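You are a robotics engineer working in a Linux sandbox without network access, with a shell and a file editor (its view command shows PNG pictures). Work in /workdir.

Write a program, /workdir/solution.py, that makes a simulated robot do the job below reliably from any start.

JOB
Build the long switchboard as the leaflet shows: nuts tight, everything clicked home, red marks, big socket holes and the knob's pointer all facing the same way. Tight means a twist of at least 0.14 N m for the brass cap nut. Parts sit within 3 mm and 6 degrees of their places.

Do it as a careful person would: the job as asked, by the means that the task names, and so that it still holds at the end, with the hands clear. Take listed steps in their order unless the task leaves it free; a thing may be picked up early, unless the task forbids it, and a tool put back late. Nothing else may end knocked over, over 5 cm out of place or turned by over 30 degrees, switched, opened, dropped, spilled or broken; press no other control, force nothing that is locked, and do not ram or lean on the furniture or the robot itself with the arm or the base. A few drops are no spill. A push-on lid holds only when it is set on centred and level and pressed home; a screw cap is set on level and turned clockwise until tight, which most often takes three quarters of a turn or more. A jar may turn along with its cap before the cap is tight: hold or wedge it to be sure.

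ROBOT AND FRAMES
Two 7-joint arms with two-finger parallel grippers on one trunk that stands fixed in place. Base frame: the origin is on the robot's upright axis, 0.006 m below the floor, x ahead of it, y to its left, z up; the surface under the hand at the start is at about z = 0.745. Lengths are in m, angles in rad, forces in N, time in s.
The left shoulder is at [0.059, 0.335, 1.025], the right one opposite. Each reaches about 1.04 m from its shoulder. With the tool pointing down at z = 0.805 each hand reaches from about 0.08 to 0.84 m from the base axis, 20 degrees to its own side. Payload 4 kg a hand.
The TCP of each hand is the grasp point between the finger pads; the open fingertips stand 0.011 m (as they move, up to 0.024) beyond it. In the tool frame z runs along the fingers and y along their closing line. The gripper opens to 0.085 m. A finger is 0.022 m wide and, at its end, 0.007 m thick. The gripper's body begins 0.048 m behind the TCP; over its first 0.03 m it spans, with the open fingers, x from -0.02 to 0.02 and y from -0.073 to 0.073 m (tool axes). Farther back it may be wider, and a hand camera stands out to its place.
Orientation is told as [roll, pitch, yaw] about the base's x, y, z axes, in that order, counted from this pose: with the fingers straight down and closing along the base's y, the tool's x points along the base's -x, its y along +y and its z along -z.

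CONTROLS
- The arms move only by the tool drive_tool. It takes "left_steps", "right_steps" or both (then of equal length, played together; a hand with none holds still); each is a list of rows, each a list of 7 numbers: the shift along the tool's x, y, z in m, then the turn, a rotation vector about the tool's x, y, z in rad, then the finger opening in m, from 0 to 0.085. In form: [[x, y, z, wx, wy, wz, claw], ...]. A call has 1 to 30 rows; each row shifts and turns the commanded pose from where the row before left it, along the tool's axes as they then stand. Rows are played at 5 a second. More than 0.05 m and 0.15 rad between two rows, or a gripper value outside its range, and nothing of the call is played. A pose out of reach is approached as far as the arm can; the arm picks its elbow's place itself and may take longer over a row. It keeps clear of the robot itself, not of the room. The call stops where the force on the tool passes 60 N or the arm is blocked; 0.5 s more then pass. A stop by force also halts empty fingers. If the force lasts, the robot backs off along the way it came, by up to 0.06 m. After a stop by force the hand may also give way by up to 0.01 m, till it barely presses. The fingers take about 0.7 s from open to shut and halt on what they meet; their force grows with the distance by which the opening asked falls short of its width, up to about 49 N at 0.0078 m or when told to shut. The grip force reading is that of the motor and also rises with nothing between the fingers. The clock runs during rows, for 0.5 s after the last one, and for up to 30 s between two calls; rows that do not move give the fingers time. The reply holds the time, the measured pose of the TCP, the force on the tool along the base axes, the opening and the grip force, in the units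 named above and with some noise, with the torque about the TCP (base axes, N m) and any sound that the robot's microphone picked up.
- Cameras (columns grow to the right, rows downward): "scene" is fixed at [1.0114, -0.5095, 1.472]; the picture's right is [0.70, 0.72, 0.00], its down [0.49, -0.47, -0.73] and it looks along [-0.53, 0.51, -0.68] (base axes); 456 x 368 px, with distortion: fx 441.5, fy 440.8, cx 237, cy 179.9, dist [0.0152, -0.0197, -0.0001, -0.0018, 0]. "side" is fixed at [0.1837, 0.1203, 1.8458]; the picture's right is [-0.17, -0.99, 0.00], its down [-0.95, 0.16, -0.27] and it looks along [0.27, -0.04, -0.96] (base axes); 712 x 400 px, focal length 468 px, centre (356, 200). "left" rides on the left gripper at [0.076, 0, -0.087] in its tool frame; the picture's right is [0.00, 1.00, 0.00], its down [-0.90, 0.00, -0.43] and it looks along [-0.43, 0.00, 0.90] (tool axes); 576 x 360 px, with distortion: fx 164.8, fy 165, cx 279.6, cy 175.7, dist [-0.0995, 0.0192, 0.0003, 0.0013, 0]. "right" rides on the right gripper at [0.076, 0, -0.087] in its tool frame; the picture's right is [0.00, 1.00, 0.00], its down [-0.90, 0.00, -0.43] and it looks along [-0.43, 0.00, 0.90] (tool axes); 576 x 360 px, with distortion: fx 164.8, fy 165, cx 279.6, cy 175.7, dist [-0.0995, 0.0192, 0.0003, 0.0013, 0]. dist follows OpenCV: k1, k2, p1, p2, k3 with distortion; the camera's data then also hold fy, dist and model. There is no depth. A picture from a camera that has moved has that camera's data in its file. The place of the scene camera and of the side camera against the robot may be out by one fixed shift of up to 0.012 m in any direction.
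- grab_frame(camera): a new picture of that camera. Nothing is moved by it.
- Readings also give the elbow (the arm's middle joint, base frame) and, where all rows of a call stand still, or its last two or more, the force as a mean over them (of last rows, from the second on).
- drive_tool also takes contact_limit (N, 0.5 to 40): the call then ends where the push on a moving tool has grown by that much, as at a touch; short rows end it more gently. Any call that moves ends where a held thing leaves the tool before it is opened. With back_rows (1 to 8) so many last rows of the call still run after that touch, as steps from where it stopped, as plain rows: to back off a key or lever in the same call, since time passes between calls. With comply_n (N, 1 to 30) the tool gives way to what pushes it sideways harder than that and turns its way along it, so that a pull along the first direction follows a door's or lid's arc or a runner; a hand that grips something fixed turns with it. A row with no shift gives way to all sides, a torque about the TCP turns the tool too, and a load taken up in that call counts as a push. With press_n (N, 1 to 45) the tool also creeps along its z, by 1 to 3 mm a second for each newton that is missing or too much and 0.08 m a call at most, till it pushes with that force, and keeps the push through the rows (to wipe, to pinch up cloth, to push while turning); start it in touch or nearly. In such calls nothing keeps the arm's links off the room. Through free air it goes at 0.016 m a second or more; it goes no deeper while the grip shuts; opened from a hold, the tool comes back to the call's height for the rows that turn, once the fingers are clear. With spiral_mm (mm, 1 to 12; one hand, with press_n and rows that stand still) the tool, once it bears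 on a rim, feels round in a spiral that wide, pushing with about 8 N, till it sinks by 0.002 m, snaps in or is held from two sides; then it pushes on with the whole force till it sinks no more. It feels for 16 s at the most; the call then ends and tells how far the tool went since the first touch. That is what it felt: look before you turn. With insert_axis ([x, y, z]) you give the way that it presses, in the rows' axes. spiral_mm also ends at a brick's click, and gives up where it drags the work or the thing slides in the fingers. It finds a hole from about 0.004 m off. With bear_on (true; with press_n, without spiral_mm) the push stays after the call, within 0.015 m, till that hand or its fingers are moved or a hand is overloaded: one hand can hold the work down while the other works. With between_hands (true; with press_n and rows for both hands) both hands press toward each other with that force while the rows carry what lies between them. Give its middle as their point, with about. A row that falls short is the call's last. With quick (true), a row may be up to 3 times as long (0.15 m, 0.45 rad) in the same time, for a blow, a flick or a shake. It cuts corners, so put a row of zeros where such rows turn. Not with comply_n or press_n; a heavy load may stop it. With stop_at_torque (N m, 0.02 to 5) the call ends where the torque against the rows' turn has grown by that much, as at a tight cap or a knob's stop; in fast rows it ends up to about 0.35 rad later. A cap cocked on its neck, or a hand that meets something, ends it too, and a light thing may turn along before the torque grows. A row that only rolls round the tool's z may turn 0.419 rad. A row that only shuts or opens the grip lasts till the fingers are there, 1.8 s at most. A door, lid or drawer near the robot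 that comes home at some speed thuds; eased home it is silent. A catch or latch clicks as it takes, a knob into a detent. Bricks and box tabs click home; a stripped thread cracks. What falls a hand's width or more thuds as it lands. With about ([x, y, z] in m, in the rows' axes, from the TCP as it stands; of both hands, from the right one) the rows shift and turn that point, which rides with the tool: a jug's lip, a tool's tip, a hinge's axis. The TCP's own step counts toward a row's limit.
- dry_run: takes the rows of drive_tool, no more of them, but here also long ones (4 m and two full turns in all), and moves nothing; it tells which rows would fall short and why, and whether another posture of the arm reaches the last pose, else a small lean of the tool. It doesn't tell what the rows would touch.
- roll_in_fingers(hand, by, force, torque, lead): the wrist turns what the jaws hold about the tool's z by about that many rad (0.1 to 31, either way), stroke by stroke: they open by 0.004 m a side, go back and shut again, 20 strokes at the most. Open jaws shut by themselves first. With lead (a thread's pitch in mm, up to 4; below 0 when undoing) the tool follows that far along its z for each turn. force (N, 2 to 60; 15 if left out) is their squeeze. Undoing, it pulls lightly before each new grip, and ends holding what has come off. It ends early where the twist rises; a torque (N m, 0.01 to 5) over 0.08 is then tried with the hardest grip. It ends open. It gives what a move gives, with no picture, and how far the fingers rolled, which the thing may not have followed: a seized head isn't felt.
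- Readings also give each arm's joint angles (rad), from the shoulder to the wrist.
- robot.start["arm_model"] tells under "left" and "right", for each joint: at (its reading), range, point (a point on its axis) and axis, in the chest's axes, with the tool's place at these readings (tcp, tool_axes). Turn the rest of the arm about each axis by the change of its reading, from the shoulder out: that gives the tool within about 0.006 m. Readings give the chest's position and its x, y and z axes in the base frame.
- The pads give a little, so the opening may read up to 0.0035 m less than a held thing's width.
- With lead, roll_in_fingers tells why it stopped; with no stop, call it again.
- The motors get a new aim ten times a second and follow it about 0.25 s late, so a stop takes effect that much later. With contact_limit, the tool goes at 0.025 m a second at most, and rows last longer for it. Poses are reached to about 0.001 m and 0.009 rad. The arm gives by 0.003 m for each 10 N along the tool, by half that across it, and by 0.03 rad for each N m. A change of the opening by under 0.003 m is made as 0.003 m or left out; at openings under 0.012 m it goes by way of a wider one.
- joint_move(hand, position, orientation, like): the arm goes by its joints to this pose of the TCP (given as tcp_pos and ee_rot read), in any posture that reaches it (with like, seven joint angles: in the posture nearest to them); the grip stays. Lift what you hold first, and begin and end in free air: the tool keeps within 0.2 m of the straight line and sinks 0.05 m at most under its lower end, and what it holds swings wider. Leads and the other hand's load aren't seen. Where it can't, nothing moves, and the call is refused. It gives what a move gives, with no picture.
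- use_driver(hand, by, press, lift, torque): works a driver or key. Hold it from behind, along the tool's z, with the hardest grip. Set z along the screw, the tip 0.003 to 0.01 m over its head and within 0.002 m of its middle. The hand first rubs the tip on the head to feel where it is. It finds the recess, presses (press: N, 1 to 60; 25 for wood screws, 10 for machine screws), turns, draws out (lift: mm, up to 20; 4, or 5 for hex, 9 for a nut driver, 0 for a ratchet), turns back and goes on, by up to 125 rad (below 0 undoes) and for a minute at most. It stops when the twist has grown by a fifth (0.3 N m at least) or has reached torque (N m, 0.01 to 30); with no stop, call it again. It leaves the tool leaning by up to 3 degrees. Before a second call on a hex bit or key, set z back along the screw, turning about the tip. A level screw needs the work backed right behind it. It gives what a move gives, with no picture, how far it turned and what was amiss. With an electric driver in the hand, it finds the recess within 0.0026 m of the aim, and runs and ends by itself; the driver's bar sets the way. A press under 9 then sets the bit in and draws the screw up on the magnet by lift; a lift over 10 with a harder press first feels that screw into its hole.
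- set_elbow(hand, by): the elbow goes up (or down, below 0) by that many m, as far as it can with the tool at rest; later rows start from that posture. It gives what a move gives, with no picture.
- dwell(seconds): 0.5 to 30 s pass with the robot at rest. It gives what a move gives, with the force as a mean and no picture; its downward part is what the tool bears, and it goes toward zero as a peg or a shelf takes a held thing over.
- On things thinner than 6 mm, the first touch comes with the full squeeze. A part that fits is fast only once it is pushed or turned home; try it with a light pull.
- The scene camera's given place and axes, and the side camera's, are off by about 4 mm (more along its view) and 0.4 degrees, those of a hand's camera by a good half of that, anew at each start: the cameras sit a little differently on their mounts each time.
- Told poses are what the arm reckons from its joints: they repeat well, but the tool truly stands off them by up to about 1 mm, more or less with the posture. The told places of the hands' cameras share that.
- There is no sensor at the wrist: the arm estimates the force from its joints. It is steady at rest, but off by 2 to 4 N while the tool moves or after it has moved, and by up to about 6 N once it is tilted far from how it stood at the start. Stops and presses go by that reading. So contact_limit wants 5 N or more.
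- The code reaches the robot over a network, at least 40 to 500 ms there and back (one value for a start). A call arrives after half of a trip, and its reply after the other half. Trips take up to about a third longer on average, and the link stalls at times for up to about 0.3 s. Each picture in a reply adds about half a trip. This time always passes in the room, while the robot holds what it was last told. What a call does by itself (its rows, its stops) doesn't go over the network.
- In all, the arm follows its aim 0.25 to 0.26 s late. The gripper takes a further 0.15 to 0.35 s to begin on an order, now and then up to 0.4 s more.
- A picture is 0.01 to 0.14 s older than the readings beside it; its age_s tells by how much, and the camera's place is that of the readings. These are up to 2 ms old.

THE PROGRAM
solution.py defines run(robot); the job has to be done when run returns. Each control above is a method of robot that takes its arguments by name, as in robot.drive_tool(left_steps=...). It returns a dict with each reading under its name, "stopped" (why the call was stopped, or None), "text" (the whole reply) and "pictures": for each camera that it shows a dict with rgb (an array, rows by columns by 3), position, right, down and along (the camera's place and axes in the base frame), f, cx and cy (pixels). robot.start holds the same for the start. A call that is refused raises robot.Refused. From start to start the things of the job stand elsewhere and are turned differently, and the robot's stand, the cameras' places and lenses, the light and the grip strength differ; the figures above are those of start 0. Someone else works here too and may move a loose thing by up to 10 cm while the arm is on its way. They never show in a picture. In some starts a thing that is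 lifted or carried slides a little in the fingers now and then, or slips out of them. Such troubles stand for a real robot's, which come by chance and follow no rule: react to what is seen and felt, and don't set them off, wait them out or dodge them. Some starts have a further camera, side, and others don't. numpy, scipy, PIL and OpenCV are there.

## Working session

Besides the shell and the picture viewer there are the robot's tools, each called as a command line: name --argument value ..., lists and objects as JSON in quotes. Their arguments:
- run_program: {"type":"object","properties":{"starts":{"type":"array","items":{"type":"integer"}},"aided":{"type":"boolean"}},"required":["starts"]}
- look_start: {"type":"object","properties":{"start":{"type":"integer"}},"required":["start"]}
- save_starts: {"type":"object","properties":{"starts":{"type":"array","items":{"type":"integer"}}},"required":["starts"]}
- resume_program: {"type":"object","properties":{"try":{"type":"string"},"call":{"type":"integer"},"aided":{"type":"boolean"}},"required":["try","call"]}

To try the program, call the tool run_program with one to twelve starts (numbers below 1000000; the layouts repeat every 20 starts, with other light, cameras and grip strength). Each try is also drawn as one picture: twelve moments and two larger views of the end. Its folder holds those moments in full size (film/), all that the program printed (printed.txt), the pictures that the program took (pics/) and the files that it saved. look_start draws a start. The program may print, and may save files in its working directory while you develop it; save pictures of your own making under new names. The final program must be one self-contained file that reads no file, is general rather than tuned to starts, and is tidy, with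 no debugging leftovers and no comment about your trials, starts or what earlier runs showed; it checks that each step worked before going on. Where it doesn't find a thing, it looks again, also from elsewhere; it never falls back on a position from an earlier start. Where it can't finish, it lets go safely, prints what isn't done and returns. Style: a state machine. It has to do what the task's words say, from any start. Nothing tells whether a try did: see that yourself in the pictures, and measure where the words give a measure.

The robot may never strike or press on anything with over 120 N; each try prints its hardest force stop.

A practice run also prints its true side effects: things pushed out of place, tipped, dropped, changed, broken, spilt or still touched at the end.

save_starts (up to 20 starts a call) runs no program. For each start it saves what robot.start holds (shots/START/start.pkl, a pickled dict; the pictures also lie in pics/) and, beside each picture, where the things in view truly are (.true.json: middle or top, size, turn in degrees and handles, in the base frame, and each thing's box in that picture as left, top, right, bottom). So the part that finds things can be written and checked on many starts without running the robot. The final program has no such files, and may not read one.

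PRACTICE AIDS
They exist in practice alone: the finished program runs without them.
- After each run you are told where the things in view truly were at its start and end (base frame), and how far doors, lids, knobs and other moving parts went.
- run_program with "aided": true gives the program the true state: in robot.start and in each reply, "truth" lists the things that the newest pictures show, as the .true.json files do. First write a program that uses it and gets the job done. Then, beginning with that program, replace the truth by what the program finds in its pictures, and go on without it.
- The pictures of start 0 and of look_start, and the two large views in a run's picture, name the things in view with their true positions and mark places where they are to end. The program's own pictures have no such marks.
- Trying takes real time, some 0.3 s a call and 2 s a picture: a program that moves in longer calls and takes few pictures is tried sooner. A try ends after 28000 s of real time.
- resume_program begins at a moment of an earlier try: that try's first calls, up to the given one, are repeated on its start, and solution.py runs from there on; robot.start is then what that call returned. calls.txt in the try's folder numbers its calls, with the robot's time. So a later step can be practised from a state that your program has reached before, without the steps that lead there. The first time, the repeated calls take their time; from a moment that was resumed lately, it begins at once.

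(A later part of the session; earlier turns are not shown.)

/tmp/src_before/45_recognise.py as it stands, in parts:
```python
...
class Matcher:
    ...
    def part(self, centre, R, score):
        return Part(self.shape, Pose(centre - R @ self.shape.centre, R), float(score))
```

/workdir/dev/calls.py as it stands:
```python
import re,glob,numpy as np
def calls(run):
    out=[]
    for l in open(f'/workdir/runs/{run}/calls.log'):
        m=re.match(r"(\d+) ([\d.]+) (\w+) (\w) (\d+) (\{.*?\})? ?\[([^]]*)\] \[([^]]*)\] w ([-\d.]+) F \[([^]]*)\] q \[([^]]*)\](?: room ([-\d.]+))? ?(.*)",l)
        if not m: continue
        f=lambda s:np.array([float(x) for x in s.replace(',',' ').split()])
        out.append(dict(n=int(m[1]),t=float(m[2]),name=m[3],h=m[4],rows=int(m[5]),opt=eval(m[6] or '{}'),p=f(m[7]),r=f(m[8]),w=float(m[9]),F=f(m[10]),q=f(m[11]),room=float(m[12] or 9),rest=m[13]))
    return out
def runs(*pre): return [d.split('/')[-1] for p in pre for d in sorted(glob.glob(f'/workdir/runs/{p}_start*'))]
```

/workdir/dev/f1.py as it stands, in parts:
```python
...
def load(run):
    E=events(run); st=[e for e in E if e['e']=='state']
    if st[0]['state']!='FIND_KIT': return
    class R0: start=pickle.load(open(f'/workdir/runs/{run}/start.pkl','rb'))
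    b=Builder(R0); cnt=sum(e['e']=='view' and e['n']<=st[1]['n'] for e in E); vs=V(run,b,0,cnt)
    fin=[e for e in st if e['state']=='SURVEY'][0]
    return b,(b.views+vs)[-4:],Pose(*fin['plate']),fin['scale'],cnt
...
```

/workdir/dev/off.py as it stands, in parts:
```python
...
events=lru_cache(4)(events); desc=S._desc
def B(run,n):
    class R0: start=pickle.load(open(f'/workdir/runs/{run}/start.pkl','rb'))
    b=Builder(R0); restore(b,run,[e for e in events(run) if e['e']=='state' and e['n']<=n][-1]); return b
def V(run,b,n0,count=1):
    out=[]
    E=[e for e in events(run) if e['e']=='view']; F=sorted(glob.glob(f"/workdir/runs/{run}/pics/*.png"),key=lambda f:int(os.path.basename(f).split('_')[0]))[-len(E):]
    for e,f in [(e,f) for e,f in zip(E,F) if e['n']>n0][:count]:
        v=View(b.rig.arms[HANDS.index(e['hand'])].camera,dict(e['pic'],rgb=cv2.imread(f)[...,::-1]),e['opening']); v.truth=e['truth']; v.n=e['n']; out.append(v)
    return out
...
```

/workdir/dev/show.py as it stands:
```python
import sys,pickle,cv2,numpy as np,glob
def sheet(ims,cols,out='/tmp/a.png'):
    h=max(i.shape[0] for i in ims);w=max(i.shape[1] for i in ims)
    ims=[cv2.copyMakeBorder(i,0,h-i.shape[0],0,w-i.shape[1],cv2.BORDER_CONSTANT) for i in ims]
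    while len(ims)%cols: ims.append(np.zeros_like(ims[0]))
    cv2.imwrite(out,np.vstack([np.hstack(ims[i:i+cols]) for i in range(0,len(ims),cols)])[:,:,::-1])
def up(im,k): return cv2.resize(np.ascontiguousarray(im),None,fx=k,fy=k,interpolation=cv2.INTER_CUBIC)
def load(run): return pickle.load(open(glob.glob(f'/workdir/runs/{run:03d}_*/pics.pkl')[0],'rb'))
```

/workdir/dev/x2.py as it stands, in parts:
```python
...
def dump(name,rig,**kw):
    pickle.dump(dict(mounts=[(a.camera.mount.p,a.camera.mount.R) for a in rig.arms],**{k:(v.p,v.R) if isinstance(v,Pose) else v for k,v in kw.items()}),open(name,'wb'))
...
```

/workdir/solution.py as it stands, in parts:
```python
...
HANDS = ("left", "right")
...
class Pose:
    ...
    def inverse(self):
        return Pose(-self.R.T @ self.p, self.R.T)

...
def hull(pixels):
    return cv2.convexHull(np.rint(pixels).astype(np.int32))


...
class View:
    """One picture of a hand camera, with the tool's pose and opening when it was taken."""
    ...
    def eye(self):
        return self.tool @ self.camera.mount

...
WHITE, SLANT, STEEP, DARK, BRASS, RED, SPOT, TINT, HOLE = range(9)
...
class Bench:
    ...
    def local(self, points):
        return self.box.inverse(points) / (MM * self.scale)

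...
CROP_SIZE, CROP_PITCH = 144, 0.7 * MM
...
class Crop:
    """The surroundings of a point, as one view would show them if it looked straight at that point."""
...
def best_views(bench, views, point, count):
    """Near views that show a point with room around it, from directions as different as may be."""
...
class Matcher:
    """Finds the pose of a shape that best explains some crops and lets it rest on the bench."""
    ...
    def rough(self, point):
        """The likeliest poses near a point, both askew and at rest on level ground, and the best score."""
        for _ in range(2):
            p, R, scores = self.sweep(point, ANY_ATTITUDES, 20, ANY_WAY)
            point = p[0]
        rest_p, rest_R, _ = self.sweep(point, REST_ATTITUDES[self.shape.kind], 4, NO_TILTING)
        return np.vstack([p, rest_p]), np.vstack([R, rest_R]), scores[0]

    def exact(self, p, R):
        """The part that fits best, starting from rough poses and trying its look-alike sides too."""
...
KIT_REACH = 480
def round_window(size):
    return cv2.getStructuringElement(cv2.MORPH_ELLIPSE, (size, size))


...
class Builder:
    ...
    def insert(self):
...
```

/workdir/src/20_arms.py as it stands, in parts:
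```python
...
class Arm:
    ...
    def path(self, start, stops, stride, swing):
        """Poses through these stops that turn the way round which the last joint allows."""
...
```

```bash
cd /workdir
python - <<'E'
import json,glob
for s in (10,15,17):
    out=set()
    for f in glob.glob(f'/workdir/shots/{s}/pics/*.true.json'):
        j=json.load(open(f)); j=j if isinstance(j,list) else j.get('things',j)
        out|={(t['name'],tuple(t['centre']),t.get('yaw')) for t in j if 'link' in t['name']}
    print(s,sorted(out))
E
ls runs/043_start217/film; grep -n roll runs/043_start217/calls.txt; cat dev/r14.py; cat src/50_stock.py
```

```text
10 []
15 []
17 []
00_0s.png
01_37s.png
02_73s.png
03_124s.png
04_174s.png
05_305s.png
06_589s.png
07_905s.png
08_1173s.png
09_1372s.png
10_1604s.png
11_1785s.png
169:169 305.1 s roll_in_fingers
174:174 382.9 s roll_in_fingers
177:177 425.1 s roll_in_fingers
334:334 729.5 s roll_in_fingers
337:337 803.4 s roll_in_fingers
340:340 859.3 s roll_in_fingers
"""r14.py run:call[:kind] ... re-read LOCATE cases with crops"""
from r5 import *
ims=[]
for a in sys.argv[1:]:
    run,n=a.split(':')[:2]; b,views,part=case(run,int(n)); t=truth_near(views[-1],part.centre); kind=S._NAMES[t['name']]
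    b.stock.forget(part); known=b.stock.loose+b.stock.fitted; c=np.array(t['centre'])
    print(a,kind,'t',t['tilt'],b.bench.local(c).round(),'from expected',((c-part.centre)*1e3).round())
    for st in (part.centre,c):
        b.stock.read(views,st,known); f=b.stock.finds.pop(); p=f.get(kind)
        print('   ',p and ('%.0f %s y%.0f t%.0f'%(p.score,*err(p,t))),{k:int(q.score) for k,q in f.items() if k!=kind})
    ims+=[draw(Crop(b.bench,v,c),p,2,16) for v in views]
cv2.imwrite('/tmp/a.png',np.vstack([np.hstack(ims[i:i+6]) for i in range(0,len(ims)-5,6)])[...,::-1])
# ---------------------------------------------------------------------------
# Keeping stock of the parts
# ---------------------------------------------------------------------------

LEAST_SCORE = dict(switch=280, lamp=280, holder=280, socket=600, fan=600, knob=220, nut=160, carrier=250)
CABLE_THICKNESS = 14
KIT_REACH = 480


def round_window(size):
    return cv2.getStructuringElement(cv2.MORPH_ELLIPSE, (size, size))


class Stock:
    """What is known of the parts: a find is a patch on the bench, with its best reading as each kind."""

    def __init__(self, bench, wanted):
        self.bench, self.wanted = bench, wanted
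        self.shapes = {kind: Shape(kind, bench.scale) for kind in SOLIDS}
        self.finds, self.fitted = [], []
        self.cables = np.zeros(bench.height[::2, ::2].shape, np.uint8)

    @property
    def loose(self):
        """The readings of the finds that agree best with what the kit still holds."""
        wanted = list(self.wanted)
        for part in self.fitted:
            wanted.remove(part.kind)
        merit = np.array([[max(find[kind].score - LEAST_SCORE[kind], 0) if kind in find else 0 for kind in wanted]
                          for find in self.finds]).reshape(len(self.finds), len(wanted))
        return [self.finds[i][wanted[j]] for i, j in zip(*linear_sum_assignment(merit, True)) if merit[i, j] > 0]

    @property
    def missing(self):
        return len(self.wanted) - len(self.fitted) - len(self.loose)

    def expect(self, part):
        self.finds.append({part.kind: part})

    def forget(self, part):
        self.finds = [find for find in self.finds if part not in find.values()]

    def footprint(self, part, cell):
        return hull((self.bench.local(part.corners)[:, :2] - MAP_LOW) / cell)

    def patches(self, views):
        """Maps in cells of 2 mm: where the views agree on something pale, brassy or either, and what they cover."""
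        ground = ndimage.grey_opening(self.bench.height[::2, ::2], 9)
        looks = [np.dstack([paints[some].max(0) for some in ([SLANT, RED], [BRASS], [WHITE, BRASS])])
                 for paints in map(self.bench.evidence, views)]
        agreed = False
        for height in (9, 20):
            grid = self.bench.world(map_grid(2, ground + height)).astype(np.float32)
            total, weights = 0, 2.0
            for view, look in zip(views, looks):
                pixels, way = view.project(grid), np.float32(view.eye.p) - grid
                weight = way[..., 2] ** 2 / np.sum(way ** 2, -1) ** 2 * sample(view.clear, pixels)
                total, weights = total + weight[..., None] * sample(look, pixels), weights + weight
            agreed |= cv2.GaussianBlur(total / weights[..., None], (0, 0), 1) > 130
        return *np.moveaxis(agreed, 2, 0), weights > 12, self.bench.world(map_grid(2, ground + 12))

    def update(self, views, near=None, radius=0.14):
        """Read every patch that no known part explains, and forget the parts that are not where they were."""
        pale, brassy, either, covered, points = self.patches(views)
        labels, _ = ndimage.label(cv2.dilate(np.uint8(brassy), round_window(3)))
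        for label, box in enumerate(ndimage.find_objects(labels), 1):
            if near is None and max(labels[box].shape) > 35:
                self.cables[labels == label] = 1
        covered &= self.bench.surface[::2, ::2] != OTHER
        covered &= (np.abs(map_grid(2)[..., :2] - [0, -50]) < [580, 270]).all(2)
        if near is not None:
            covered &= np.linalg.norm((points - near)[..., :2], axis=-1) < radius
        patches = cv2.morphologyEx(np.uint8(pale | either & (self.cables == 0)), cv2.MORPH_OPEN, round_window(5))
        for part in self.loose:
            under = cv2.fillConvexPoly(0 * patches, self.footprint(part, 2), 1) > 0
            if covered[under].all() and patches[under].mean() < 0.25:
                self.forget(part)
        known = self.loose
        self.finds = [find for find in self.finds if any(part in known for part in find.values())]
        known += self.fitted
        if near is not None:
            known += self.read(views, near, known)
        patches *= covered
        for _ in range(30):
            for part in known:
                patches &= 1 - cv2.dilate(cv2.fillConvexPoly(0 * patches, self.footprint(part, 2), 1), round_window(9))
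            density = cv2.GaussianBlur(np.float32(patches), (0, 0), 5) * patches
            if density.max() < 0.17:
                break
            peak = np.unravel_index(density.argmax(), density.shape)
            labels, point = ndimage.label(patches)[0], points[peak]
            for _ in range(3):
                patch = (labels == labels[peak]) & (np.linalg.norm((points - point)[..., :2], axis=-1) < 0.032)
                point = points[patch].mean(0)
            patches[patch & (np.linalg.norm(points - points[peak], axis=-1) < 0.02)] = 0
            known += self.read(views, point, known)

    def read(self, views, point, known):
        """Note the credible readings of what lies at a point; gives a list with the best one, if any."""
        others = [part for part in known if np.linalg.norm(part.centre - point) < 0.09]
        views = best_views(self.bench, views, point, 4)
        if len(views) < 2:
            return []
        crops = [Crop(self.bench, view, point, others) for view in views]
        matchers = [Matcher(self.bench, crops, shape) for kind, shape in self.shapes.items() if kind in RESTS]
        rough = [matcher.rough(point) for matcher in matchers]
        parts = [matcher.exact(p, R) for matcher, (p, R, score) in zip(matchers, rough)
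                 if score > 0.35 * max(own[2] for own in rough)]
        for part in parts:
            part.score -= 2 * max(abs(self.bench.local(point)[0]) - KIT_REACH, 0)
            if part.kind == "knob":
                part.pose = along_pointer(views, part)
        find = {part.kind: part for part in parts if part.score > LEAST_SCORE[part.kind]}
        self.finds.append(find)
        return sorted(find.values(), key=lambda part: part.score)[-1:]

    def stamp(self, part, height):
        points = self.bench.local(part.pose(part.shape.cloud))
        np.maximum.at(height, cells_under(points), points[:, 2])

    def note_fitted(self, part):
        self.forget(part)
        self.fitted.append(part)
        self.stamp(part, self.bench.floor)

    def obstacles(self, without=None):
        """The bench's height map with the cables and the parts on it."""
        height = self.bench.height + CABLE_THICKNESS * np.kron(self.cables, np.ones((2, 2), np.uint8))
        for part in self.loose + self.fitted:
            if part is not without:
                self.stamp(part, height)
        return height
```

View /workdir/runs/043_start217/film.png

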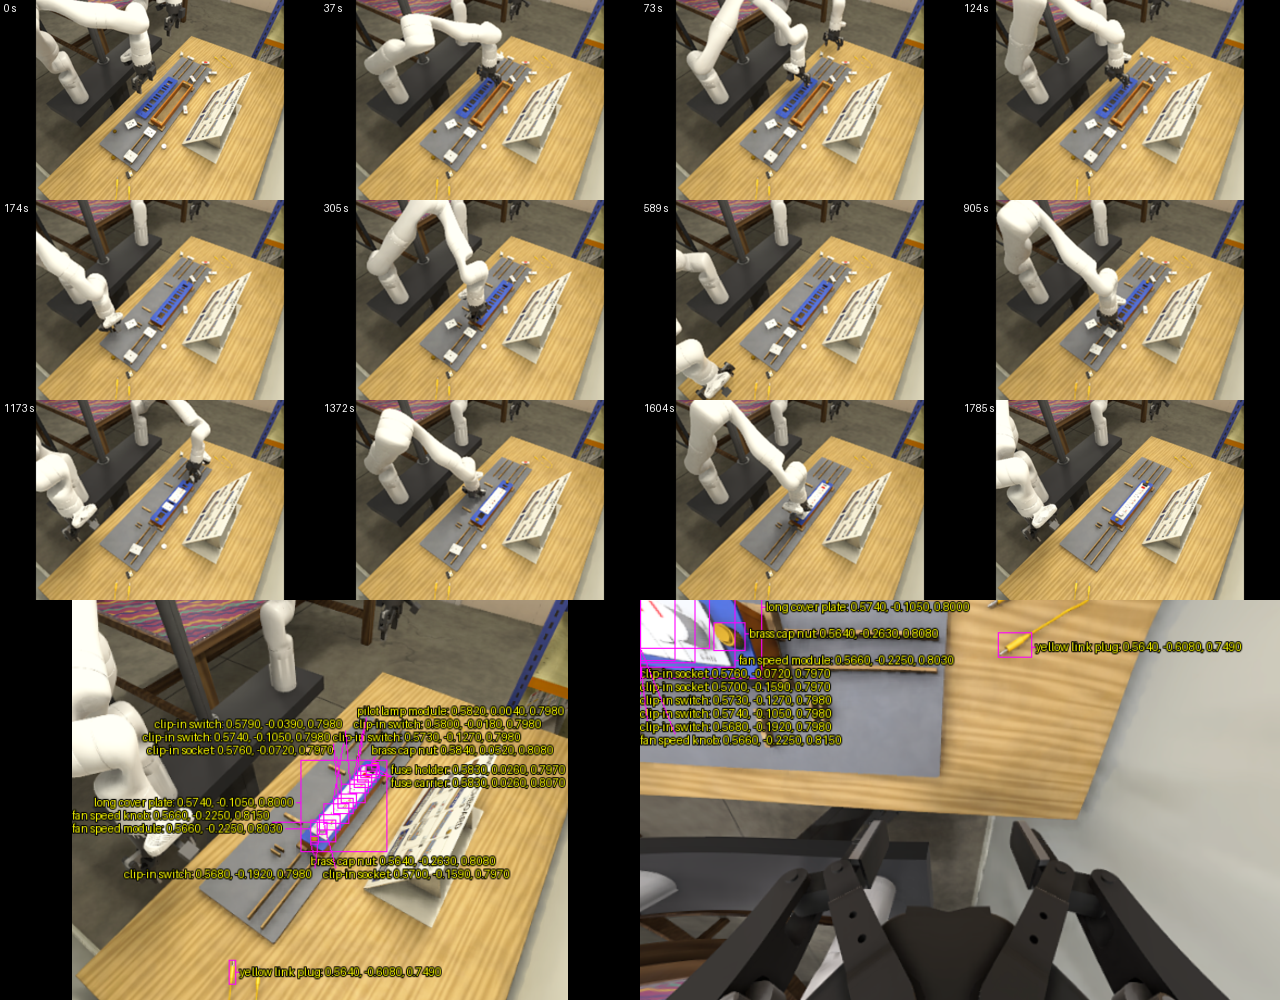

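```bash
cd /workdir && python - <<'E'
import glob,os,json,cv2,numpy as np
run='runs/043_start217'
F=sorted(glob.glob(run+'/pics/*.png'),key=lambda f:int(os.path.basename(f).split('_')[0]))
C=[l.split() for l in open(run+'/calls.txt') if 'grab_frame' in l]
F=F[-len(C):]
sel=[(c,f) for c,f in zip(C,F) if 100<int(c[0])<334]
for c,f in sel:
    j=json.load(open(f[:-4]+'.json')); print(c[0],c[1],os.path.basename(f),np.round(j['position'],2).tolist(),end=' | ')
E
```

```text
104 147.6 125_right.png [0.51, -0.24, 0.97] | 106 149.0 127_right.png [0.52, -0.13, 0.97] | 110 155.4 132_right.png [0.38, -0.32, 0.9] | 113 158.1 135_right.png [0.36, -0.5, 0.9] | 116 161.9 138_right.png [0.48, -0.42, 0.91] | 130 181.6 154_right.png [0.51, -0.24, 0.97] | 132 182.9 156_right.png [0.52, -0.13, 0.97] | 138 193.5 163_right.png [0.36, -0.35, 0.92] | 141 196.0 167_right.png [0.44, -0.51, 0.9] | 144 198.5 170_right.png [0.5, -0.37, 0.89] | 156 214.6 183_right.png [0.53, -0.26, 0.96] | 197 459.7 230_right.png [0.57, -0.5, 0.89] | 200 462.3 233_right.png [0.5, -0.67, 0.89] | 204 465.8 237_right.png [0.64, -0.63, 0.89] | 218 489.3 252_right.png [0.51, -0.24, 0.97] | 221 493.4 255_right.png [0.52, -0.13, 0.97] | 229 507.6 264_right.png [0.46, -0.59, 0.89] | 232 510.2 267_right.png [0.64, -0.62, 0.89] | 236 513.9 271_right.png [0.59, -0.51, 0.89] | 248 535.4 284_right.png [0.51, -0.24, 0.97] | 250 536.9 286_right.png [0.52, -0.13, 0.97] | 254 542.6 290_right.png [0.55, -0.51, 0.89] | 260 548.8 296_right.png [0.53, -0.69, 0.89] | 264 552.3 300_right.png [0.66, -0.61, 0.89] | 276 572.4 313_right.png [0.52, -0.24, 0.97] | 279 576.3 316_right.png [0.52, -0.13, 0.97] | 285 587.1 322_right.png [0.55, -0.52, 0.89] | 288 591.2 326_right.png [0.53, -0.69, 0.89] | 291 593.6 329_right.png [0.66, -0.62, 0.89] |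 293 597.9 331_right.png [0.51, -0.24, 0.97] | 296 601.6 334_right.png [0.52, -0.13, 0.97] | 299 605.3 337_right.png [0.52, -0.44, 0.89] | 303 608.8 341_right.png [0.39, -0.56, 0.89] | 307 612.2 345_right.png [0.53, -0.59, 0.89] | 320 632.6 359_right.png [0.54, 0.12, 0.96] | 
```

```bash
cd /workdir && python - <<'E'
import cv2,numpy as np
r=lambda n: cv2.imread(f'runs/043_start217/pics/{n}_right.png')[20:250,90:490]
cv2.imwrite('/tmp/a.png',np.vstack([np.hstack([r(n) for n in row]) for row in ((230,233,237),(264,267,271),(322,326,329))]))
E
cat src/45_recognise.py; grep -n "def evidence" -A32 src/40_bench.py; sed -n 1,45p src/40_bench.py
```

```text
# ---------------------------------------------------------------------------
# Recognising the loose parts
# ---------------------------------------------------------------------------

CROP_SIZE, CROP_PITCH = 144, 0.7 * MM
EDGE_WORTH = 2.0
ANY_WAY = np.diag([MM, MM, MM, 0.06, 0.06, 0.06])
NO_TILTING = ANY_WAY[[0, 1, 2, 5]]


def axes_along(z, hint):
    x = unit(np.cross(hint, z))
    return np.column_stack([x, np.cross(z, x), z])


def attitudes(ups, step):
    """Rotations that turn each of these directions of a part upward, each with many turns about the upright."""
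    return np.array([[spin(Z, degrees) @ axes_along(up, Y).T for degrees in range(0, 360, step)] for up in ups])


ANY_ATTITUDES = attitudes(spread_directions(80), 20)
REST_ATTITUDES = {kind: attitudes([spin(Y, tilt) @ Z for tilt in (*tilts, -tilts[1])], 10)
                  for kind, tilts in RESTS.items()}
ROUND_ATTITUDES = np.array([spin(Z, degrees) @ spin(X, tilt) for tilt, step in
                            ((0, 360), (45, 45), (90, 20), (135, 45), (180, 360)) for degrees in range(0, 360, step)])


class Crop:
    """The surroundings of a point, as one view would show them if it looked straight at that point."""

    def __init__(self, bench, view, point, others=()):
        self.eye = Pose(view.eye.p, axes_along(unit(point - view.eye.p), view.eye.R[:, 1]))
        self.focal = np.float32(np.linalg.norm(point - view.eye.p) / CROP_PITCH)
        across, down = np.meshgrid(*[np.arange(CROP_SIZE) - CROP_SIZE / 2] * 2)
        rays = unit(np.dstack([across, down, 0 * down + self.focal])) @ self.eye.R.T
        pixels = view.project(self.eye.p + rays)
        self.rgb = sample(view.rgb, pixels)
        free = np.uint8(~bench.hides(self.eye.p, rays, point))
        for other in others:
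            corners = self.eye.inverse(other.corners)
            cv2.fillConvexPoly(free, hull(corners[:, :2] * self.focal / corners[:, 2:] + CROP_SIZE / 2), 0)
        valid = free * sample(view.unmasked(3), pixels)
        light, yellow, red = view.camera.tones(self.rgb)
        window = cv2.getStructuringElement(cv2.MORPH_ELLIPSE, (21, 21))
        spot = ramp(cv2.morphologyEx(light, cv2.MORPH_BLACKHAT, window), 0.03, 0.3)
        blush = cv2.morphologyEx(cv2.GaussianBlur(red, (0, 0), 1), cv2.MORPH_TOPHAT, window)
        tint = 1.3 * blush / (cv2.dilate(blush, window) + 0.1)
        hoop = cv2.circle(np.zeros((15, 15), np.uint8), (7, 7), 7, 1)
        hole = ramp(cv2.erode(light, hoop) - cv2.erode(light, None), 0.03, 0.35)
        paints = [(sample(layer, pixels) / 100 - 1) * valid for layer in bench.evidence(view)]
        self.paints = np.vstack(paints + [(mark - 0.3) * valid for mark in (spot, tint, hole)]).astype(np.float32)
        self.blurred = cv2.GaussianBlur(self.paints, (0, 0), 3)
        slopes = [cv2.Scharr(tone, -1, 1, 0) + 1j * cv2.Scharr(tone, -1, 0, 1)
                  for tone in (np.exp(light / 2) * 2, yellow)]
        energy = cv2.GaussianBlur(sum(np.abs(slope) ** 2 for slope in slopes), (0, 0), 2.5)
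        grain = sum(slope ** 2 for slope in slopes) / (energy + 1.0) / 2 * valid
        self.grain = np.dstack([grain.real, grain.imag]).astype(np.float32)

    def pixels(self, p, R, points):
        placed = (R.reshape(-1, 3) @ points).reshape(len(R), 3, -1) + p[..., None]
        zoom = self.focal / placed[:, 2]
        return [np.clip(placed[:, i] * zoom + CROP_SIZE / 2, 0, CROP_SIZE - 1) for i in (0, 1)]

    def score(self, samples, p, R, sharp):
        """How many square mm speak for each pose; p and R hold groups of poses that lie close together."""
        groups = p.shape[:2]
        layers = np.repeat(samples.looks(np.float32(R[:, 0, 2])), groups[1], 0)
        p, R = np.float32(self.eye.inverse(p)).reshape(-1, 3), np.float32(self.eye.R.T @ R).reshape(-1, 3, 3)
        toward = -np.einsum("hij,hi->hj", R, unit(p))
        line = np.argmax(toward[::groups[1]] @ SIGHT_LINES.T, 1)
        across, down = self.pixels(p, R, samples.points)
        found = cv2.remap(self.paints if sharp else self.blurred, across, down + layers * CROP_SIZE, cv2.INTER_LINEAR)
        total = (found * np.minimum(toward @ samples.normals, 1)).reshape(*groups, -1) @ samples.areas[line, :, None]
        if sharp:
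            grain = cv2.remap(self.grain, *self.pixels(p, R, samples.edge_points), cv2.INTER_LINEAR)
            a, b = R[:, 0] @ samples.tangents, R[:, 1] @ samples.tangents
            along = ((b * b - a * a) * grain[..., 0] - 2 * a * b * grain[..., 1]) / np.sqrt(a * a + b * b + 1e-3)
            total += EDGE_WORTH * along.reshape(*groups, -1) @ samples.lengths[line, :, None]
        return total[..., 0]


@dataclass(eq=False)
class Part:
    """A part as it was last seen."""
    shape: Shape
    pose: Pose
    score: float = 0.0

    @property
    def kind(self):
        return self.shape.kind

    @property
    def centre(self):
        return self.pose(self.shape.centre)

    @property
    def corners(self):
        return self.pose(self.shape.corners)


def best_views(bench, views, point, count):
    """Near views that show a point with room around it, from directions as different as may be."""
    around = point + np.vstack([ring(8) * 0.025, ring(4) * 0.008])
    seen = [view.shows(view.project(around)) & ~bench.hides(view.eye.p, unit(around - view.eye.p), point)
            for view in views]
    sharpness = [unit(view.eye.inverse(point))[2] / np.linalg.norm(view.eye.p - point) for view in views]
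    worth = np.mean(seen, 1) ** 3 * sharpness
    lines = unit([view.eye.p - point for view in views])
    chosen = []
    while len(chosen) < count and worth.max() > 0.7:
        chosen.append(views[worth.argmax()])
        worth *= ramp(np.linalg.norm(lines - lines[worth.argmax()], axis=1), 0, 0.5)
    return chosen


class Matcher:
    """Finds the pose of a shape that best explains some crops and lets it rest on the bench."""

    def __init__(self, bench, crops, shape):
        self.bench, self.crops, self.shape = bench, crops, shape

    def off_rest(self, R):
        """By how many degrees these attitudes are tilted beyond the nearest natural one."""
        beyond = np.degrees(np.arccos(np.clip(R[..., 2, 2:], -1, 1))) - RESTS[self.shape.kind]
        return np.take_along_axis(beyond, np.abs(beyond).argmin(-1)[..., None], -1)[..., 0]

    def doubt(self, p, R, sharp):
        """What speaks against poses whatever the pictures show."""
        frame = np.swapaxes(R @ self.shape.coarse.edge_points, -1, -2) + p[..., None, :]
        askew = np.minimum(np.abs(self.off_rest(R)), 10) * (4 if self.shape.kind in ROUND else 2)
        return 30 * np.clip(self.bench.unrest(frame) - 2, 0, 12) + sharp * askew

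    def rate(self, p, R, sharp):
        samples = self.shape.fine if sharp else self.shape.coarse
        return np.average([crop.score(samples, p, R, sharp) for crop in self.crops], 0,
                          [crop.focal ** -1.5 for crop in self.crops])

    def climb(self, p, R, strides, sharp, freedom=ANY_WAY):
        """Improve many poses of the shape's centre at once, in strides of so many mm; the best comes first."""
        count = len(freedom)
        probes = np.vstack([np.zeros(count), np.eye(count), -np.eye(count)])
        p, each = np.broadcast_to(p, (len(R), 3)), np.arange(len(R))
        for stride in strides:
            def trial(steps):
                steps = stride * steps @ freedom
                turns = turn(steps[..., 3:].reshape(-1, 3)).reshape(len(steps), -1, 3, 3)
                moved = p[:, None] + steps[..., :3], turns @ R[:, None]
                return *moved, self.rate(*moved, sharp) - self.doubt(*moved, sharp)

            scores = trial(probes[None])[2]
            here, ahead, behind = np.split(scores, [1, 1 + count], 1)
            leap = (ahead - behind) / np.maximum(2 * (2 * here - ahead - behind), np.abs(ahead - behind) / 1.5 + 1e-6)
            moved_p, moved_R, scores = trial(np.stack([0 * leap, leap, leap / 2, probes[scores.argmax(1)]], 1))
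            best = scores.argmax(1)
            p, R, scores = moved_p[each, best], moved_R[each, best], scores[each, best]
        order = np.argsort(-scores)
        return p[order], R[order], scores[order]

    def sweep(self, point, choices, count, freedom):
        """Climb from the best turn about the upright of each of the likeliest ways to lie."""
        R = choices.reshape(-1, 1, 3, 3)
        scores = self.rate(np.broadcast_to(point, R.shape[:3]), R, False).reshape(choices.shape[:2])
        ups = np.argsort(-scores.max(1))[:count]
        return self.climb(point, choices[ups, scores[ups].argmax(1)], (3, 3, 2), False, freedom)

    def rough(self, point):
        """The likeliest poses near a point, both askew and at rest on level ground, and the best score."""
        for _ in range(2):
            p, R, scores = self.sweep(point, ANY_ATTITUDES, 20, ANY_WAY)
            point = p[0]
        rest_p, rest_R, _ = self.sweep(point, REST_ATTITUDES[self.shape.kind], 4, NO_TILTING)
        return np.vstack([p, rest_p]), np.vstack([R, rest_R]), scores[0]

    def exact(self, p, R):
        """The part that fits best, starting from rough poses and trying its look-alike sides too."""
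        if self.shape.kind in ROUND:
            p, R = p[0], ROUND_ATTITUDES
        p, R, _ = self.climb(p, R, (1.5, 1), True, NO_TILTING)
        p, R, _ = self.climb(p[:10], R[:10], (1.5, 1.5, 1), True)
        if self.shape.kind == "knob":
            sides = [spin(Y, over) @ spin(Z, degrees) for over in (0, 180) for degrees in range(0, 360, 20)]
            p, R, _ = self.climb(p[0], R[0] @ sides, (1.5, 1), True)
        p, R, scores = self.climb(np.vstack([p[:2], p[:2]]), np.vstack([R[:2], R[:2] @ spin(Z, 180)]),
                                  (1, 0.7, 0.5, 0.5, 0.3), True)
        beyond = self.off_rest(R[0])
        R = spin(unit(np.cross(R[0, :, 2], Z)), beyond * (abs(beyond) < 4)) @ R[0]
        return Part(self.shape, Pose(p[0] - R @ self.shape.centre, R), float(scores[0]))


def along_pointer(views, knob):
    """A knob's pose turned the last few degrees, so that its y runs along the red line on its top."""
    xs, ys = np.meshgrid(np.linspace(-9, 9, 73), np.linspace(3.5, 11.5, 33))
    strip, total, weights = knob.pose(np.dstack([xs, ys, 0 * xs]) * knob.shape.size), 0, 1
    for view in views:
        pixels, way = view.project(strip), view.eye.p - knob.pose.p
        if degrees_between(way, knob.pose.R[:, 2]) < 60 and view.shows(pixels).all():
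            rgb = sample(np.float32(view.rgb), pixels)
            first = view.camera.tones(rgb)[2][:, 16:-16].mean(0).argmax()
            green = rgb[:, first:first + 33, 1]
            line = np.maximum(np.minimum(green[:, :1], green[:, -1:]) - green, 0.01) ** 1.5
            slope = np.polyfit(ys[:, 0], np.average(xs[:, :33], 1, line), 1, w=line.sum(1))[0]
            total, weights = total + np.clip(slope, -0.15, 0.15) / (way @ way) ** 2, weights + 1 / (way @ way) ** 2
    return knob.pose @ Pose(R=turn(-Z * total / weights))


def pointer_turn(views, knob):
    """By how many degrees an upright knob is turned beyond its pose, or None where its red line is not seen."""
    spokes = knob.pose(ring(120)[:, None] * np.linspace(4, 11, 15)[:, None] * knob.shape.size)
    redness = np.mean([view.camera.tones(sample(view.rgb, view.project(spokes)))[2] for view in views], (0, 2))
    if redness.max() - np.median(redness) < 0.08:
        return None
    found = replace(knob, pose=knob.pose @ Pose(R=spin(Z, 3 * redness.argmax() - 90)))
    for _ in range(5):
        found.pose = along_pointer(views, found)
    return float(np.degrees(turn_vector(knob.pose.R.T @ found.pose.R)[2]))


146:    def evidence(self, view):
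147-        """For each paint and each pixel, from 0 (surely not that paint) over 100 (no telling) to 200."""
148-        if view.evidence is None:
149-            light, yellow, red = view.camera.tones(view.rgb)
150-            behind = self.backdrop(view)
151-            board, timber, other = (cv2.dilate((behind == kind).astype(np.uint8), np.ones((7, 7))) > 0
152-                                    for kind in (BOARD, TIMBER, OTHER))
153-            grey = ramp(np.abs(yellow), 0.3, 0.16) * ramp(np.abs(red), 0.25, 0.13)
154-            plain = (grey * (behind == BOARD) * view.clear * ramp(np.abs(light + 0.1), 0.5, 0.35))[::4, ::4]
155-            level = cv2.GaussianBlur(plain * light[::4, ::4], (0, 0), 5) / (cv2.GaussianBlur(plain, (0, 0), 5) + 0.01)
156-            light = light - cv2.resize(level, light.shape[::-1])
157-            table = yellow[(behind == TABLE) & (view.clear > 0)]
158-            wood = np.where(timber, 0.7, np.where(behind == TABLE, np.median(table) if table.size > 500 else 0.5, 0.3))
159-            bright = ramp(light, 0.12, 0.35)
160-            white = np.where(board | other, bright, ramp(light, -0.3, 0.05)) * grey * 2 - 1
161-            slant = np.where(board | other, (1 + bright) / 2, 1) * ramp(light, -1.3, -0.7) * grey * 2 - 1
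162-            steep = slant - ramp(light, 0.3, 0.55) * grey
163-            dark = ramp(light, -0.15, -0.5) * (1 + ramp(np.abs(yellow), 0.45, 0.25)) - 1
164-            of_brightest = view.rgb[..., 0] / np.float32(view.rgb[..., 0].max())
165-            glare = np.maximum(ramp(light, 0.5, 0.8), ramp(of_brightest, 0.8, 0.92))
166-            golden = yellow - wood + 0.2 * glare * (behind == BOARD)
167-            brass = np.maximum(ramp(golden, 0.05, 0.25) + ramp(golden, -0.1, 0.1), glare) - 1
168-            paints = np.stack([white, slant, steep, dark, brass, ramp(red - 0.4 * np.abs(yellow), 0.1, 0.3) * 2 - 1])
169-            paints[:, other] = np.minimum(paints[:, other], 0)
170-            paints[BRASS:, timber] = np.minimum(paints[BRASS:, timber], 0)
171-            view.evidence = (100.5 + 100 * paints).astype(np.uint8)
172-        return view.evidence
173-
174-
# ---------------------------------------------------------------------------
# The bench: maps of all that stands fast, in the frame of the box's rim and in mm before scaling
# ---------------------------------------------------------------------------

TABLE, BOARD, TIMBER, PLATE, OTHER = range(5)
TABLE_TOP, BOARD_TOP = -57.5, -45.5
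PLATE_ON_BATTENS, BATTEN_X = np.array([0, -110, -28]), 118
MAP_LOW, MAP_HIGH = np.array([-660, -340]), np.array([660, 330])
FIXTURES = (
    [((-423, 423), (-188, 64), BOARD_TOP, BOARD), ((-175.5, 175.5), (-37, 37), 0, TIMBER)]
    + [((-407, -201), (y - 2.5, y + 2.5), -28, TIMBER) for y in (21.3, -21.7, -83.5, -126)]
    + [((201, 413), (y - 2.5, y + 2.5), -28, TIMBER) for y in (21.3, -21.7)]
    + [((x - 2.5, x + 2.5), (-97, -66), -30, TIMBER) for x in (217.5, 234)]
    + [((x - 5, x + 5), (-140, -80), -31, TIMBER) for x in (-BATTEN_X, BATTEN_X)]
    + [((152 * a, 186 * a), (13 * b, 47 * b), -33, TIMBER) for a in (-1, 1) for b in (-1, 1)]
    + [((x - 3, x + 3), (-3, 3), 13.5, TIMBER) for x in (-STUD_X, STUD_X)])
LEAFLET_HEIGHT, LEAFLET_SLOPE = 285, 1.8


def map_grid(pitch, height=0.0):
    xs, ys = np.meshgrid(*(np.arange(a, b, pitch, dtype=np.float32) for a, b in zip(MAP_LOW, MAP_HIGH)))
    return np.dstack([xs, ys, np.zeros_like(xs) + height])


def map_area(xs, ys):
    low, high = np.rint(np.sort([xs, ys]).T - MAP_LOW).astype(int)
    return np.s_[low[1]:high[1] + 1, low[0]:high[0] + 1]


def cells_under(points):
    """Rows and columns of these points in a map with cells of 1 mm."""
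    cells = np.clip(np.rint(points[..., :2] - MAP_LOW).astype(np.int32), 0, MAP_HIGH - MAP_LOW - 1)
    return cells[..., 1], cells[..., 0]


class Bench:
    """Where the kit is, how large it is, and how high and of what everything around it is.

    The hands keep above the height; loose parts rest on the floor, in which the plate's cut-outs are open.
    """

    def __init__(self, box, scale):
        self.box, self.scale = box, scale
        self.height = np.full((MAP_HIGH - MAP_LOW)[::-1], TABLE_TOP, np.float32)
        self.surface = np.full(self.height.shape, TABLE, np.uint8)
```

View /tmp/a.png

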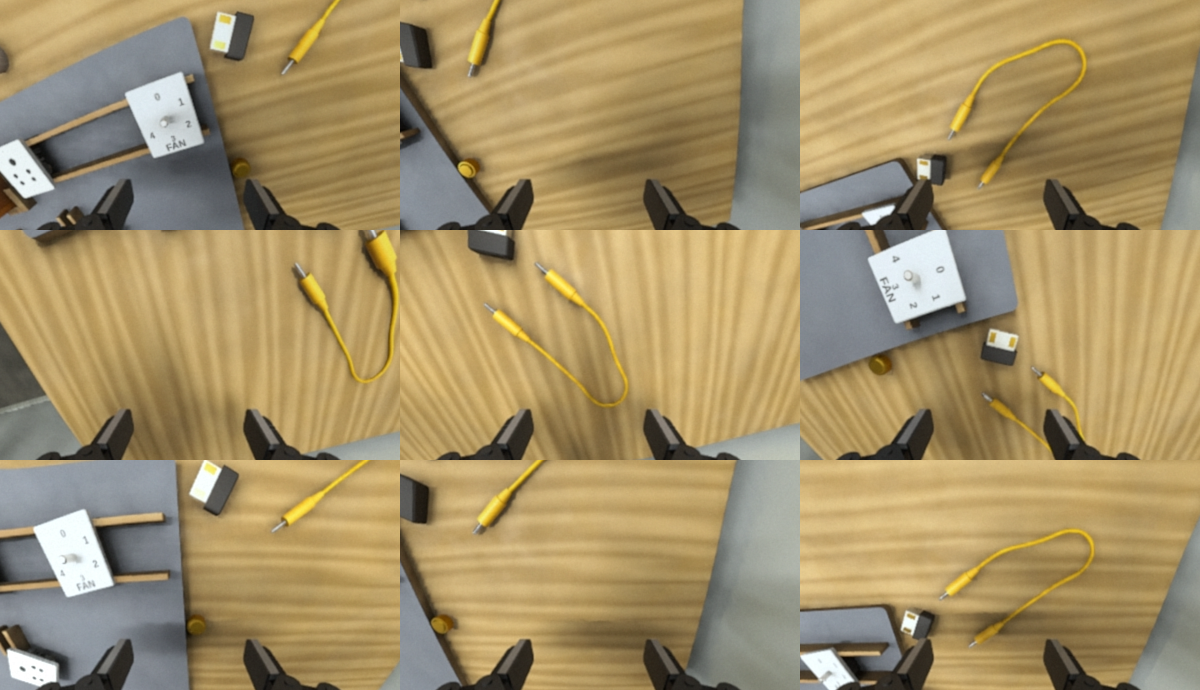

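```bash
cd /workdir; echo '{"drop":{},"until":"socket"}' > dev/cfg.json; sh dev/mk.sh; cat dev/r11.py; grep -n "def tones" -A10 src/10_camera.py; grep -n "corners" src/35_shapes.py
```

```text
"""first survey of runs, offline, against truth: python dev/r11.py 020 023 (or full run names)"""
import sys; sys.path.insert(0,'/workdir/dev')
from off import *
from calls import runs
from multiprocessing import Pool
def one(run):
    E=[e for e in events(run) if e['e']=='state' and e['state']=='SURVEY' and e['surveys']==0]
    if not E: return run+' none'
    n=E[0]['n']; b=B(run,n); vs=V(run,b,n,18); t0=time.process_time()
    b.bench.balance(vs); b.bench.chart_surroundings(vs); b.stock.update(vs)
    T={}
    for v in vs:
        for t in v.truth or []:
            if t['name'] in S._NAMES and 'plate' not in t['name']: T[tuple(np.round(t['centre'][:2],2)),t['name']]=t
    L=b.stock.loose; o=[]
    for t in T.values():
        d=[np.linalg.norm(p.centre-t['centre']) for p in L]; p=L[np.argmin(d)]
        if min(d)>0.012 or p.kind!=S._NAMES[t['name']] or abs(p.pose.tilt-t['tilt'])>25: o.append('%s t%d@%s->%s t%d d%.0f'%(S._NAMES[t['name']],t['tilt'],b.bench.local(np.array(t['centre']))[:2].round(),p.kind,p.pose.tilt,min(d)*1e3))
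    extra=[max(f.values(),key=lambda p:p.score-LEAST_SCORE[p.kind]) for f in b.stock.finds if f and not any(p in L for p in f.values())]
    return '%s miss%d reads%d %.0fs nuts %s extra %s %s'%(run,b.stock.missing,len(b.stock.finds),time.process_time()-t0,[int(p.score) for p in L if p.kind=='nut'],[(p.kind,int(p.score),*b.bench.local(p.centre)[:2].astype(int).tolist()) for p in extra],o)
if __name__=='__main__':
    with Pool(2,maxtasksperchild=2) as P:
        for s in P.imap(one,[r for a in sys.argv[1:] for r in ([a] if '_' in a else runs(a))]): print(s,flush=True)
42:    def tones(self, rgb):
43-        """Lightness, yellowness and redness of each pixel, as logarithms against the grey kit board."""
44-        red, green, blue = np.moveaxis(np.log((rgb + np.float32(8)) / (self.grey + 8)), -1, 0)
45-        return green, (red + green) / 2 - blue - 0.04, red - green
46-
47-    def rays(self, pixels):
48-        """Unit rays through pixels, in the camera's own frame."""
49-        seen = ((np.asarray(pixels, float) - self.centre) / self.focal).reshape(-1, 1, 2)
50-        flat = cv2.undistortPointsIter(seen, np.eye(3), np.array(self.dist), None, None,
51-                                       (cv2.TERM_CRITERIA_COUNT, 20, 0))[:, 0]
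52-        return unit(np.column_stack([flat, np.ones(len(flat))]))
30:        self.corners = np.vstack([polygon + Z * top, polygon + Z * bottom])
158:        self.corners = np.vstack([solid.corners for solid in self.solids]) * self.size
```

run_program --starts '[217]' --aided true

```text
start 217: the program ran to its end; ended at 711 s after 223 calls; force stops 0; side effects: none; picture: runs/044_start217/film.png
truly, at the start (base frame, m): long cover plate middle [0.468, -0.098, 0.77], turned -94.0 degrees; brass cap nut middle [0.473, -0.519, 0.75], turned 110.0 degrees; brass cap nut middle [0.394, -0.409, 0.762], turned 53.0 degrees; clip-in socket middle [0.559, -0.328, 0.767], turned -94.0 degrees; clip-in socket middle [0.446, -0.335, 0.765], turned -29.0 degrees; clip-in switch middle [0.59, 0.131, 0.768], turned 52.0 degrees; clip-in switch middle [0.679, 0.261, 0.755], turned 120.0 degrees; clip-in switch middle [0.673, 0.186, 0.755], turned 41.0 degrees; clip-in switch middle [0.652, -0.102, 0.755], turned -149.0 degrees; clip-in switch middle [0.485, 0.328, 0.755], turned 81.0 degrees; fuse holder middle [0.405, 0.34, 0.753], turned -161.0 degrees; pilot lamp module middle [0.599, 0.333, 0.755], turned -63.0 degrees; fan speed module middle [0.55, -0.475, 0.773], turned -94.0 degrees; fuse carrier middle [0.586, -0.542, 0.75], turned 58.0 degrees; fan speed knob middle [0.655, -0.35, 0.751], turned -83.0 degrees; long varnished back box middle [0.574, -0.105, 0.784], turned -94.0 degrees
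truly, at the end (base frame, m): long cover plate middle [0.573, -0.106, 0.8], turned -94.0 degrees; brass cap nut middle [0.584, 0.052, 0.808], turned 21.0 degrees; brass cap nut middle [0.563, -0.263, 0.808], turned -150.0 degrees; clip-in socket middle [0.559, -0.328, 0.767], turned -94.0 degrees; clip-in socket middle [0.446, -0.336, 0.765], turned -29.0 degrees; clip-in switch middle [0.59, 0.13, 0.768], turned 52.0 degrees; clip-in switch middle [0.679, 0.261, 0.755], turned 120.0 degrees; clip-in switch middle [0.673, 0.186, 0.755], turned 41.0 degrees; clip-in switch middle [0.652, -0.102, 0.755], turned -149.0 degrees; clip-in switch middle [0.485, 0.328, 0.755], turned 81.0 degrees; fuse holder middle [0.405, 0.34, 0.753], turned -161.0 degrees; pilot lamp module middle [0.599, 0.333, 0.755], turned -63.0 degrees; fan speed module middle [0.55, -0.476, 0.773], turned -94.0 degrees; fuse carrier middle [0.586, -0.542, 0.75], turned 58.0 degrees; fan speed knob middle [0.655, -0.35, 0.751], turned -83.0 degrees; long varnished back box middle [0.573, -0.105, 0.784], turned -94.0 degrees
```

```bash
cd /workdir && cat src/*.py > solution.py; grep nut runs/044_start217/log.txt | cut -c1-110; cd dev; cat > q5.py <<'E'
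"""spill of brass beyond a nut reading: true nuts against yellow plugs, in survey and close views"""
import sys; sys.path.insert(0,'/workdir/dev')
from off import *
from calls import runs
from multiprocessing import Pool
import json
def spills(crop,part):
    c=crop.eye.inverse(part.corners); P=crop.paints[BRASS*CROP_SIZE:][:CROP_SIZE]; out=[]
    inside=cv2.fillConvexPoly(np.zeros(P.shape,np.uint8),hull(c[:,:2]*crop.focal/c[:,2:]+CROP_SIZE/2),1)
    wide=cv2.dilate(inside,round_window(9))>0
    for th,op in ((0.6,1),(0.8,7)):
        L=ndimage.label(cv2.morphologyEx(np.uint8(P>th),cv2.MORPH_OPEN,round_window(op)))[0]
        out.append(np.sum(np.isin(L,L[inside>0])&(L>0)&~wide)*.49)
    return out
def probe(b,vs,c,others):
    views=best_views(b.bench,vs,c,4)
    if len(views)<2: return None
    crops=[Crop(b.bench,v,c,others) for v in views]; m=Matcher(b.bench,crops,b.stock.shapes['nut']); p=m.exact(*m.rough(c)[:2])
    p.score-=2*max(abs(b.bench.local(c)[0])-KIT_REACH,0)
    s=np.array([spills(k,p) for k in crops]); return [p.score,*np.median(s,0),*s.min(0),np.linalg.norm(p.centre-c)*1e3]
def things(vs):
    T={}
    for v in vs:
        for t in v.truth or []:
            if t['name'] in('brass cap nut','yellow link plug'): T[tuple(np.round(t['centre'][:2],2)),t['name']]=t
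    return T.values()
def one(run):
    out=[]; E=[e for e in events(run) if e['e']=='state']
    for e,nx in zip(E,E[1:]):
        if e['state']=='SURVEY' and e['surveys']==0: b=B(run,nx['n']); b.bench.height,b.bench.surface=b.bench.height.copy(),b.bench.surface.copy(); vs=V(run,b,e['n'],18); tag='far'
        elif e['state']=='LOCATE' and e['jobs'][0]['kind']=='nut':
            b=B(run,e['n']); vs=[v for v in V(run,b,e['n'],7) if v.n<=nx['n']][-3:]; tag='near'
        else: continue
        for t in things(vs):
            c=np.array(t['centre'])
            if tag=='near' and np.linalg.norm(c-b.plan.part.centre)>(.03 if 'nut' in t['name'] else .14): continue
            r=probe(b,vs,c,[p for p in b.stock.loose if p.kind!='nut' and np.linalg.norm(p.centre-c)<.09])
            if r: out.append((run,e['n'],tag,t['name'][-4:].strip(),r))
    return out
def raw(b,run,names):
    out=[]
    for n in names:
        f=f'/workdir/runs/{run}/pics/{n}'; j=json.load(open(f+'.json'))
        out.append(View(b.rig.arms[HANDS.index(n.split('_')[1])].camera,dict(j,rgb=cv2.imread(f+'.png')[...,::-1]),.085))
    return out
if __name__=='__main__':
    b=B('044_start217',150)
    for row in ((230,233,237),(264,267,271),(290,296,300)):
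        print('plug',np.round(probe(b,raw(b,'043_start217',[f'{n}_right' for n in row]),np.array([.559,-.594,.749]),[])))
    print('nut',np.round(probe(b,raw(b,'043_start217',[f'{n}_right' for n in (337,341,345)]),np.array([.473,-.519,.75]),[])))
    with Pool(2,maxtasksperchild=2) as P: R=sum(P.map(one,[r for a in sys.argv[1:] for r in runs(a)],1),[])
    pickle.dump(R,open('/tmp/q5.pkl','wb'))
    for tag in('far','near'):
        for k in('nut','plug'):
            A=np.array([r[4] for r in R if r[2:4]==(tag,k)])
            if len(A): print(tag,k,len(A),'\n',np.percentile(A,[0,5,50,95,100],0).T.round())
E
timeout 570 python q5.py 023 025 028 030 041 044
```

```text
@104 157s nut at +163 mm [ 327. -164.  -38.] t0 sc339 r FIT c0 w18 gap5 off0 d4 th0 lean 0/0 <[-0.4 -0.1 -0.1]
@164 431s nut at -163 mm [434. -75. -50.] t0 sc417 r FIT c6 w18 gap5 off6 d4 th0 lean 0/0 <[-0.6  0.2  0.8] ya
plug [174. 247. 197. 169. 149.   3.]
plug [163. 251. 224. 176.  81.  15.]
plug [192. 231. 217. 123.  69.  20.]
nut [432.   0.   0.   0.   0.   2.]
far nut 92 
 [[200. 279. 406. 510. 533.]
 [  0.   0.   0.   0.   2.]
 [  0.   0.   0.   0.   0.]
 [  0.   0.   0.   0.   0.]
 [  0.   0.   0.   0.   0.]
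 [  0.   0.   1.   2.   2.]]
near nut 120 
 [[184. 322. 425. 492. 553.]
 [  0.   0.   0.   0.  76.]
 [  0.   0.   0.   0.   2.]
 [  0.   0.   0.   0.  26.]
 [  0.   0.   0.   0.   0.]
 [  0.   0.   1.   1.   2.]]
near plug 4 
 [[150. 157. 201. 222. 225.]
 [228. 228. 239. 265. 268.]
 [112. 114. 134. 170. 175.]
 [204. 204. 219. 262. 268.]
 [ 87.  91. 123. 134. 134.]
 [  2.   3.   6.   7.   7.]]
```

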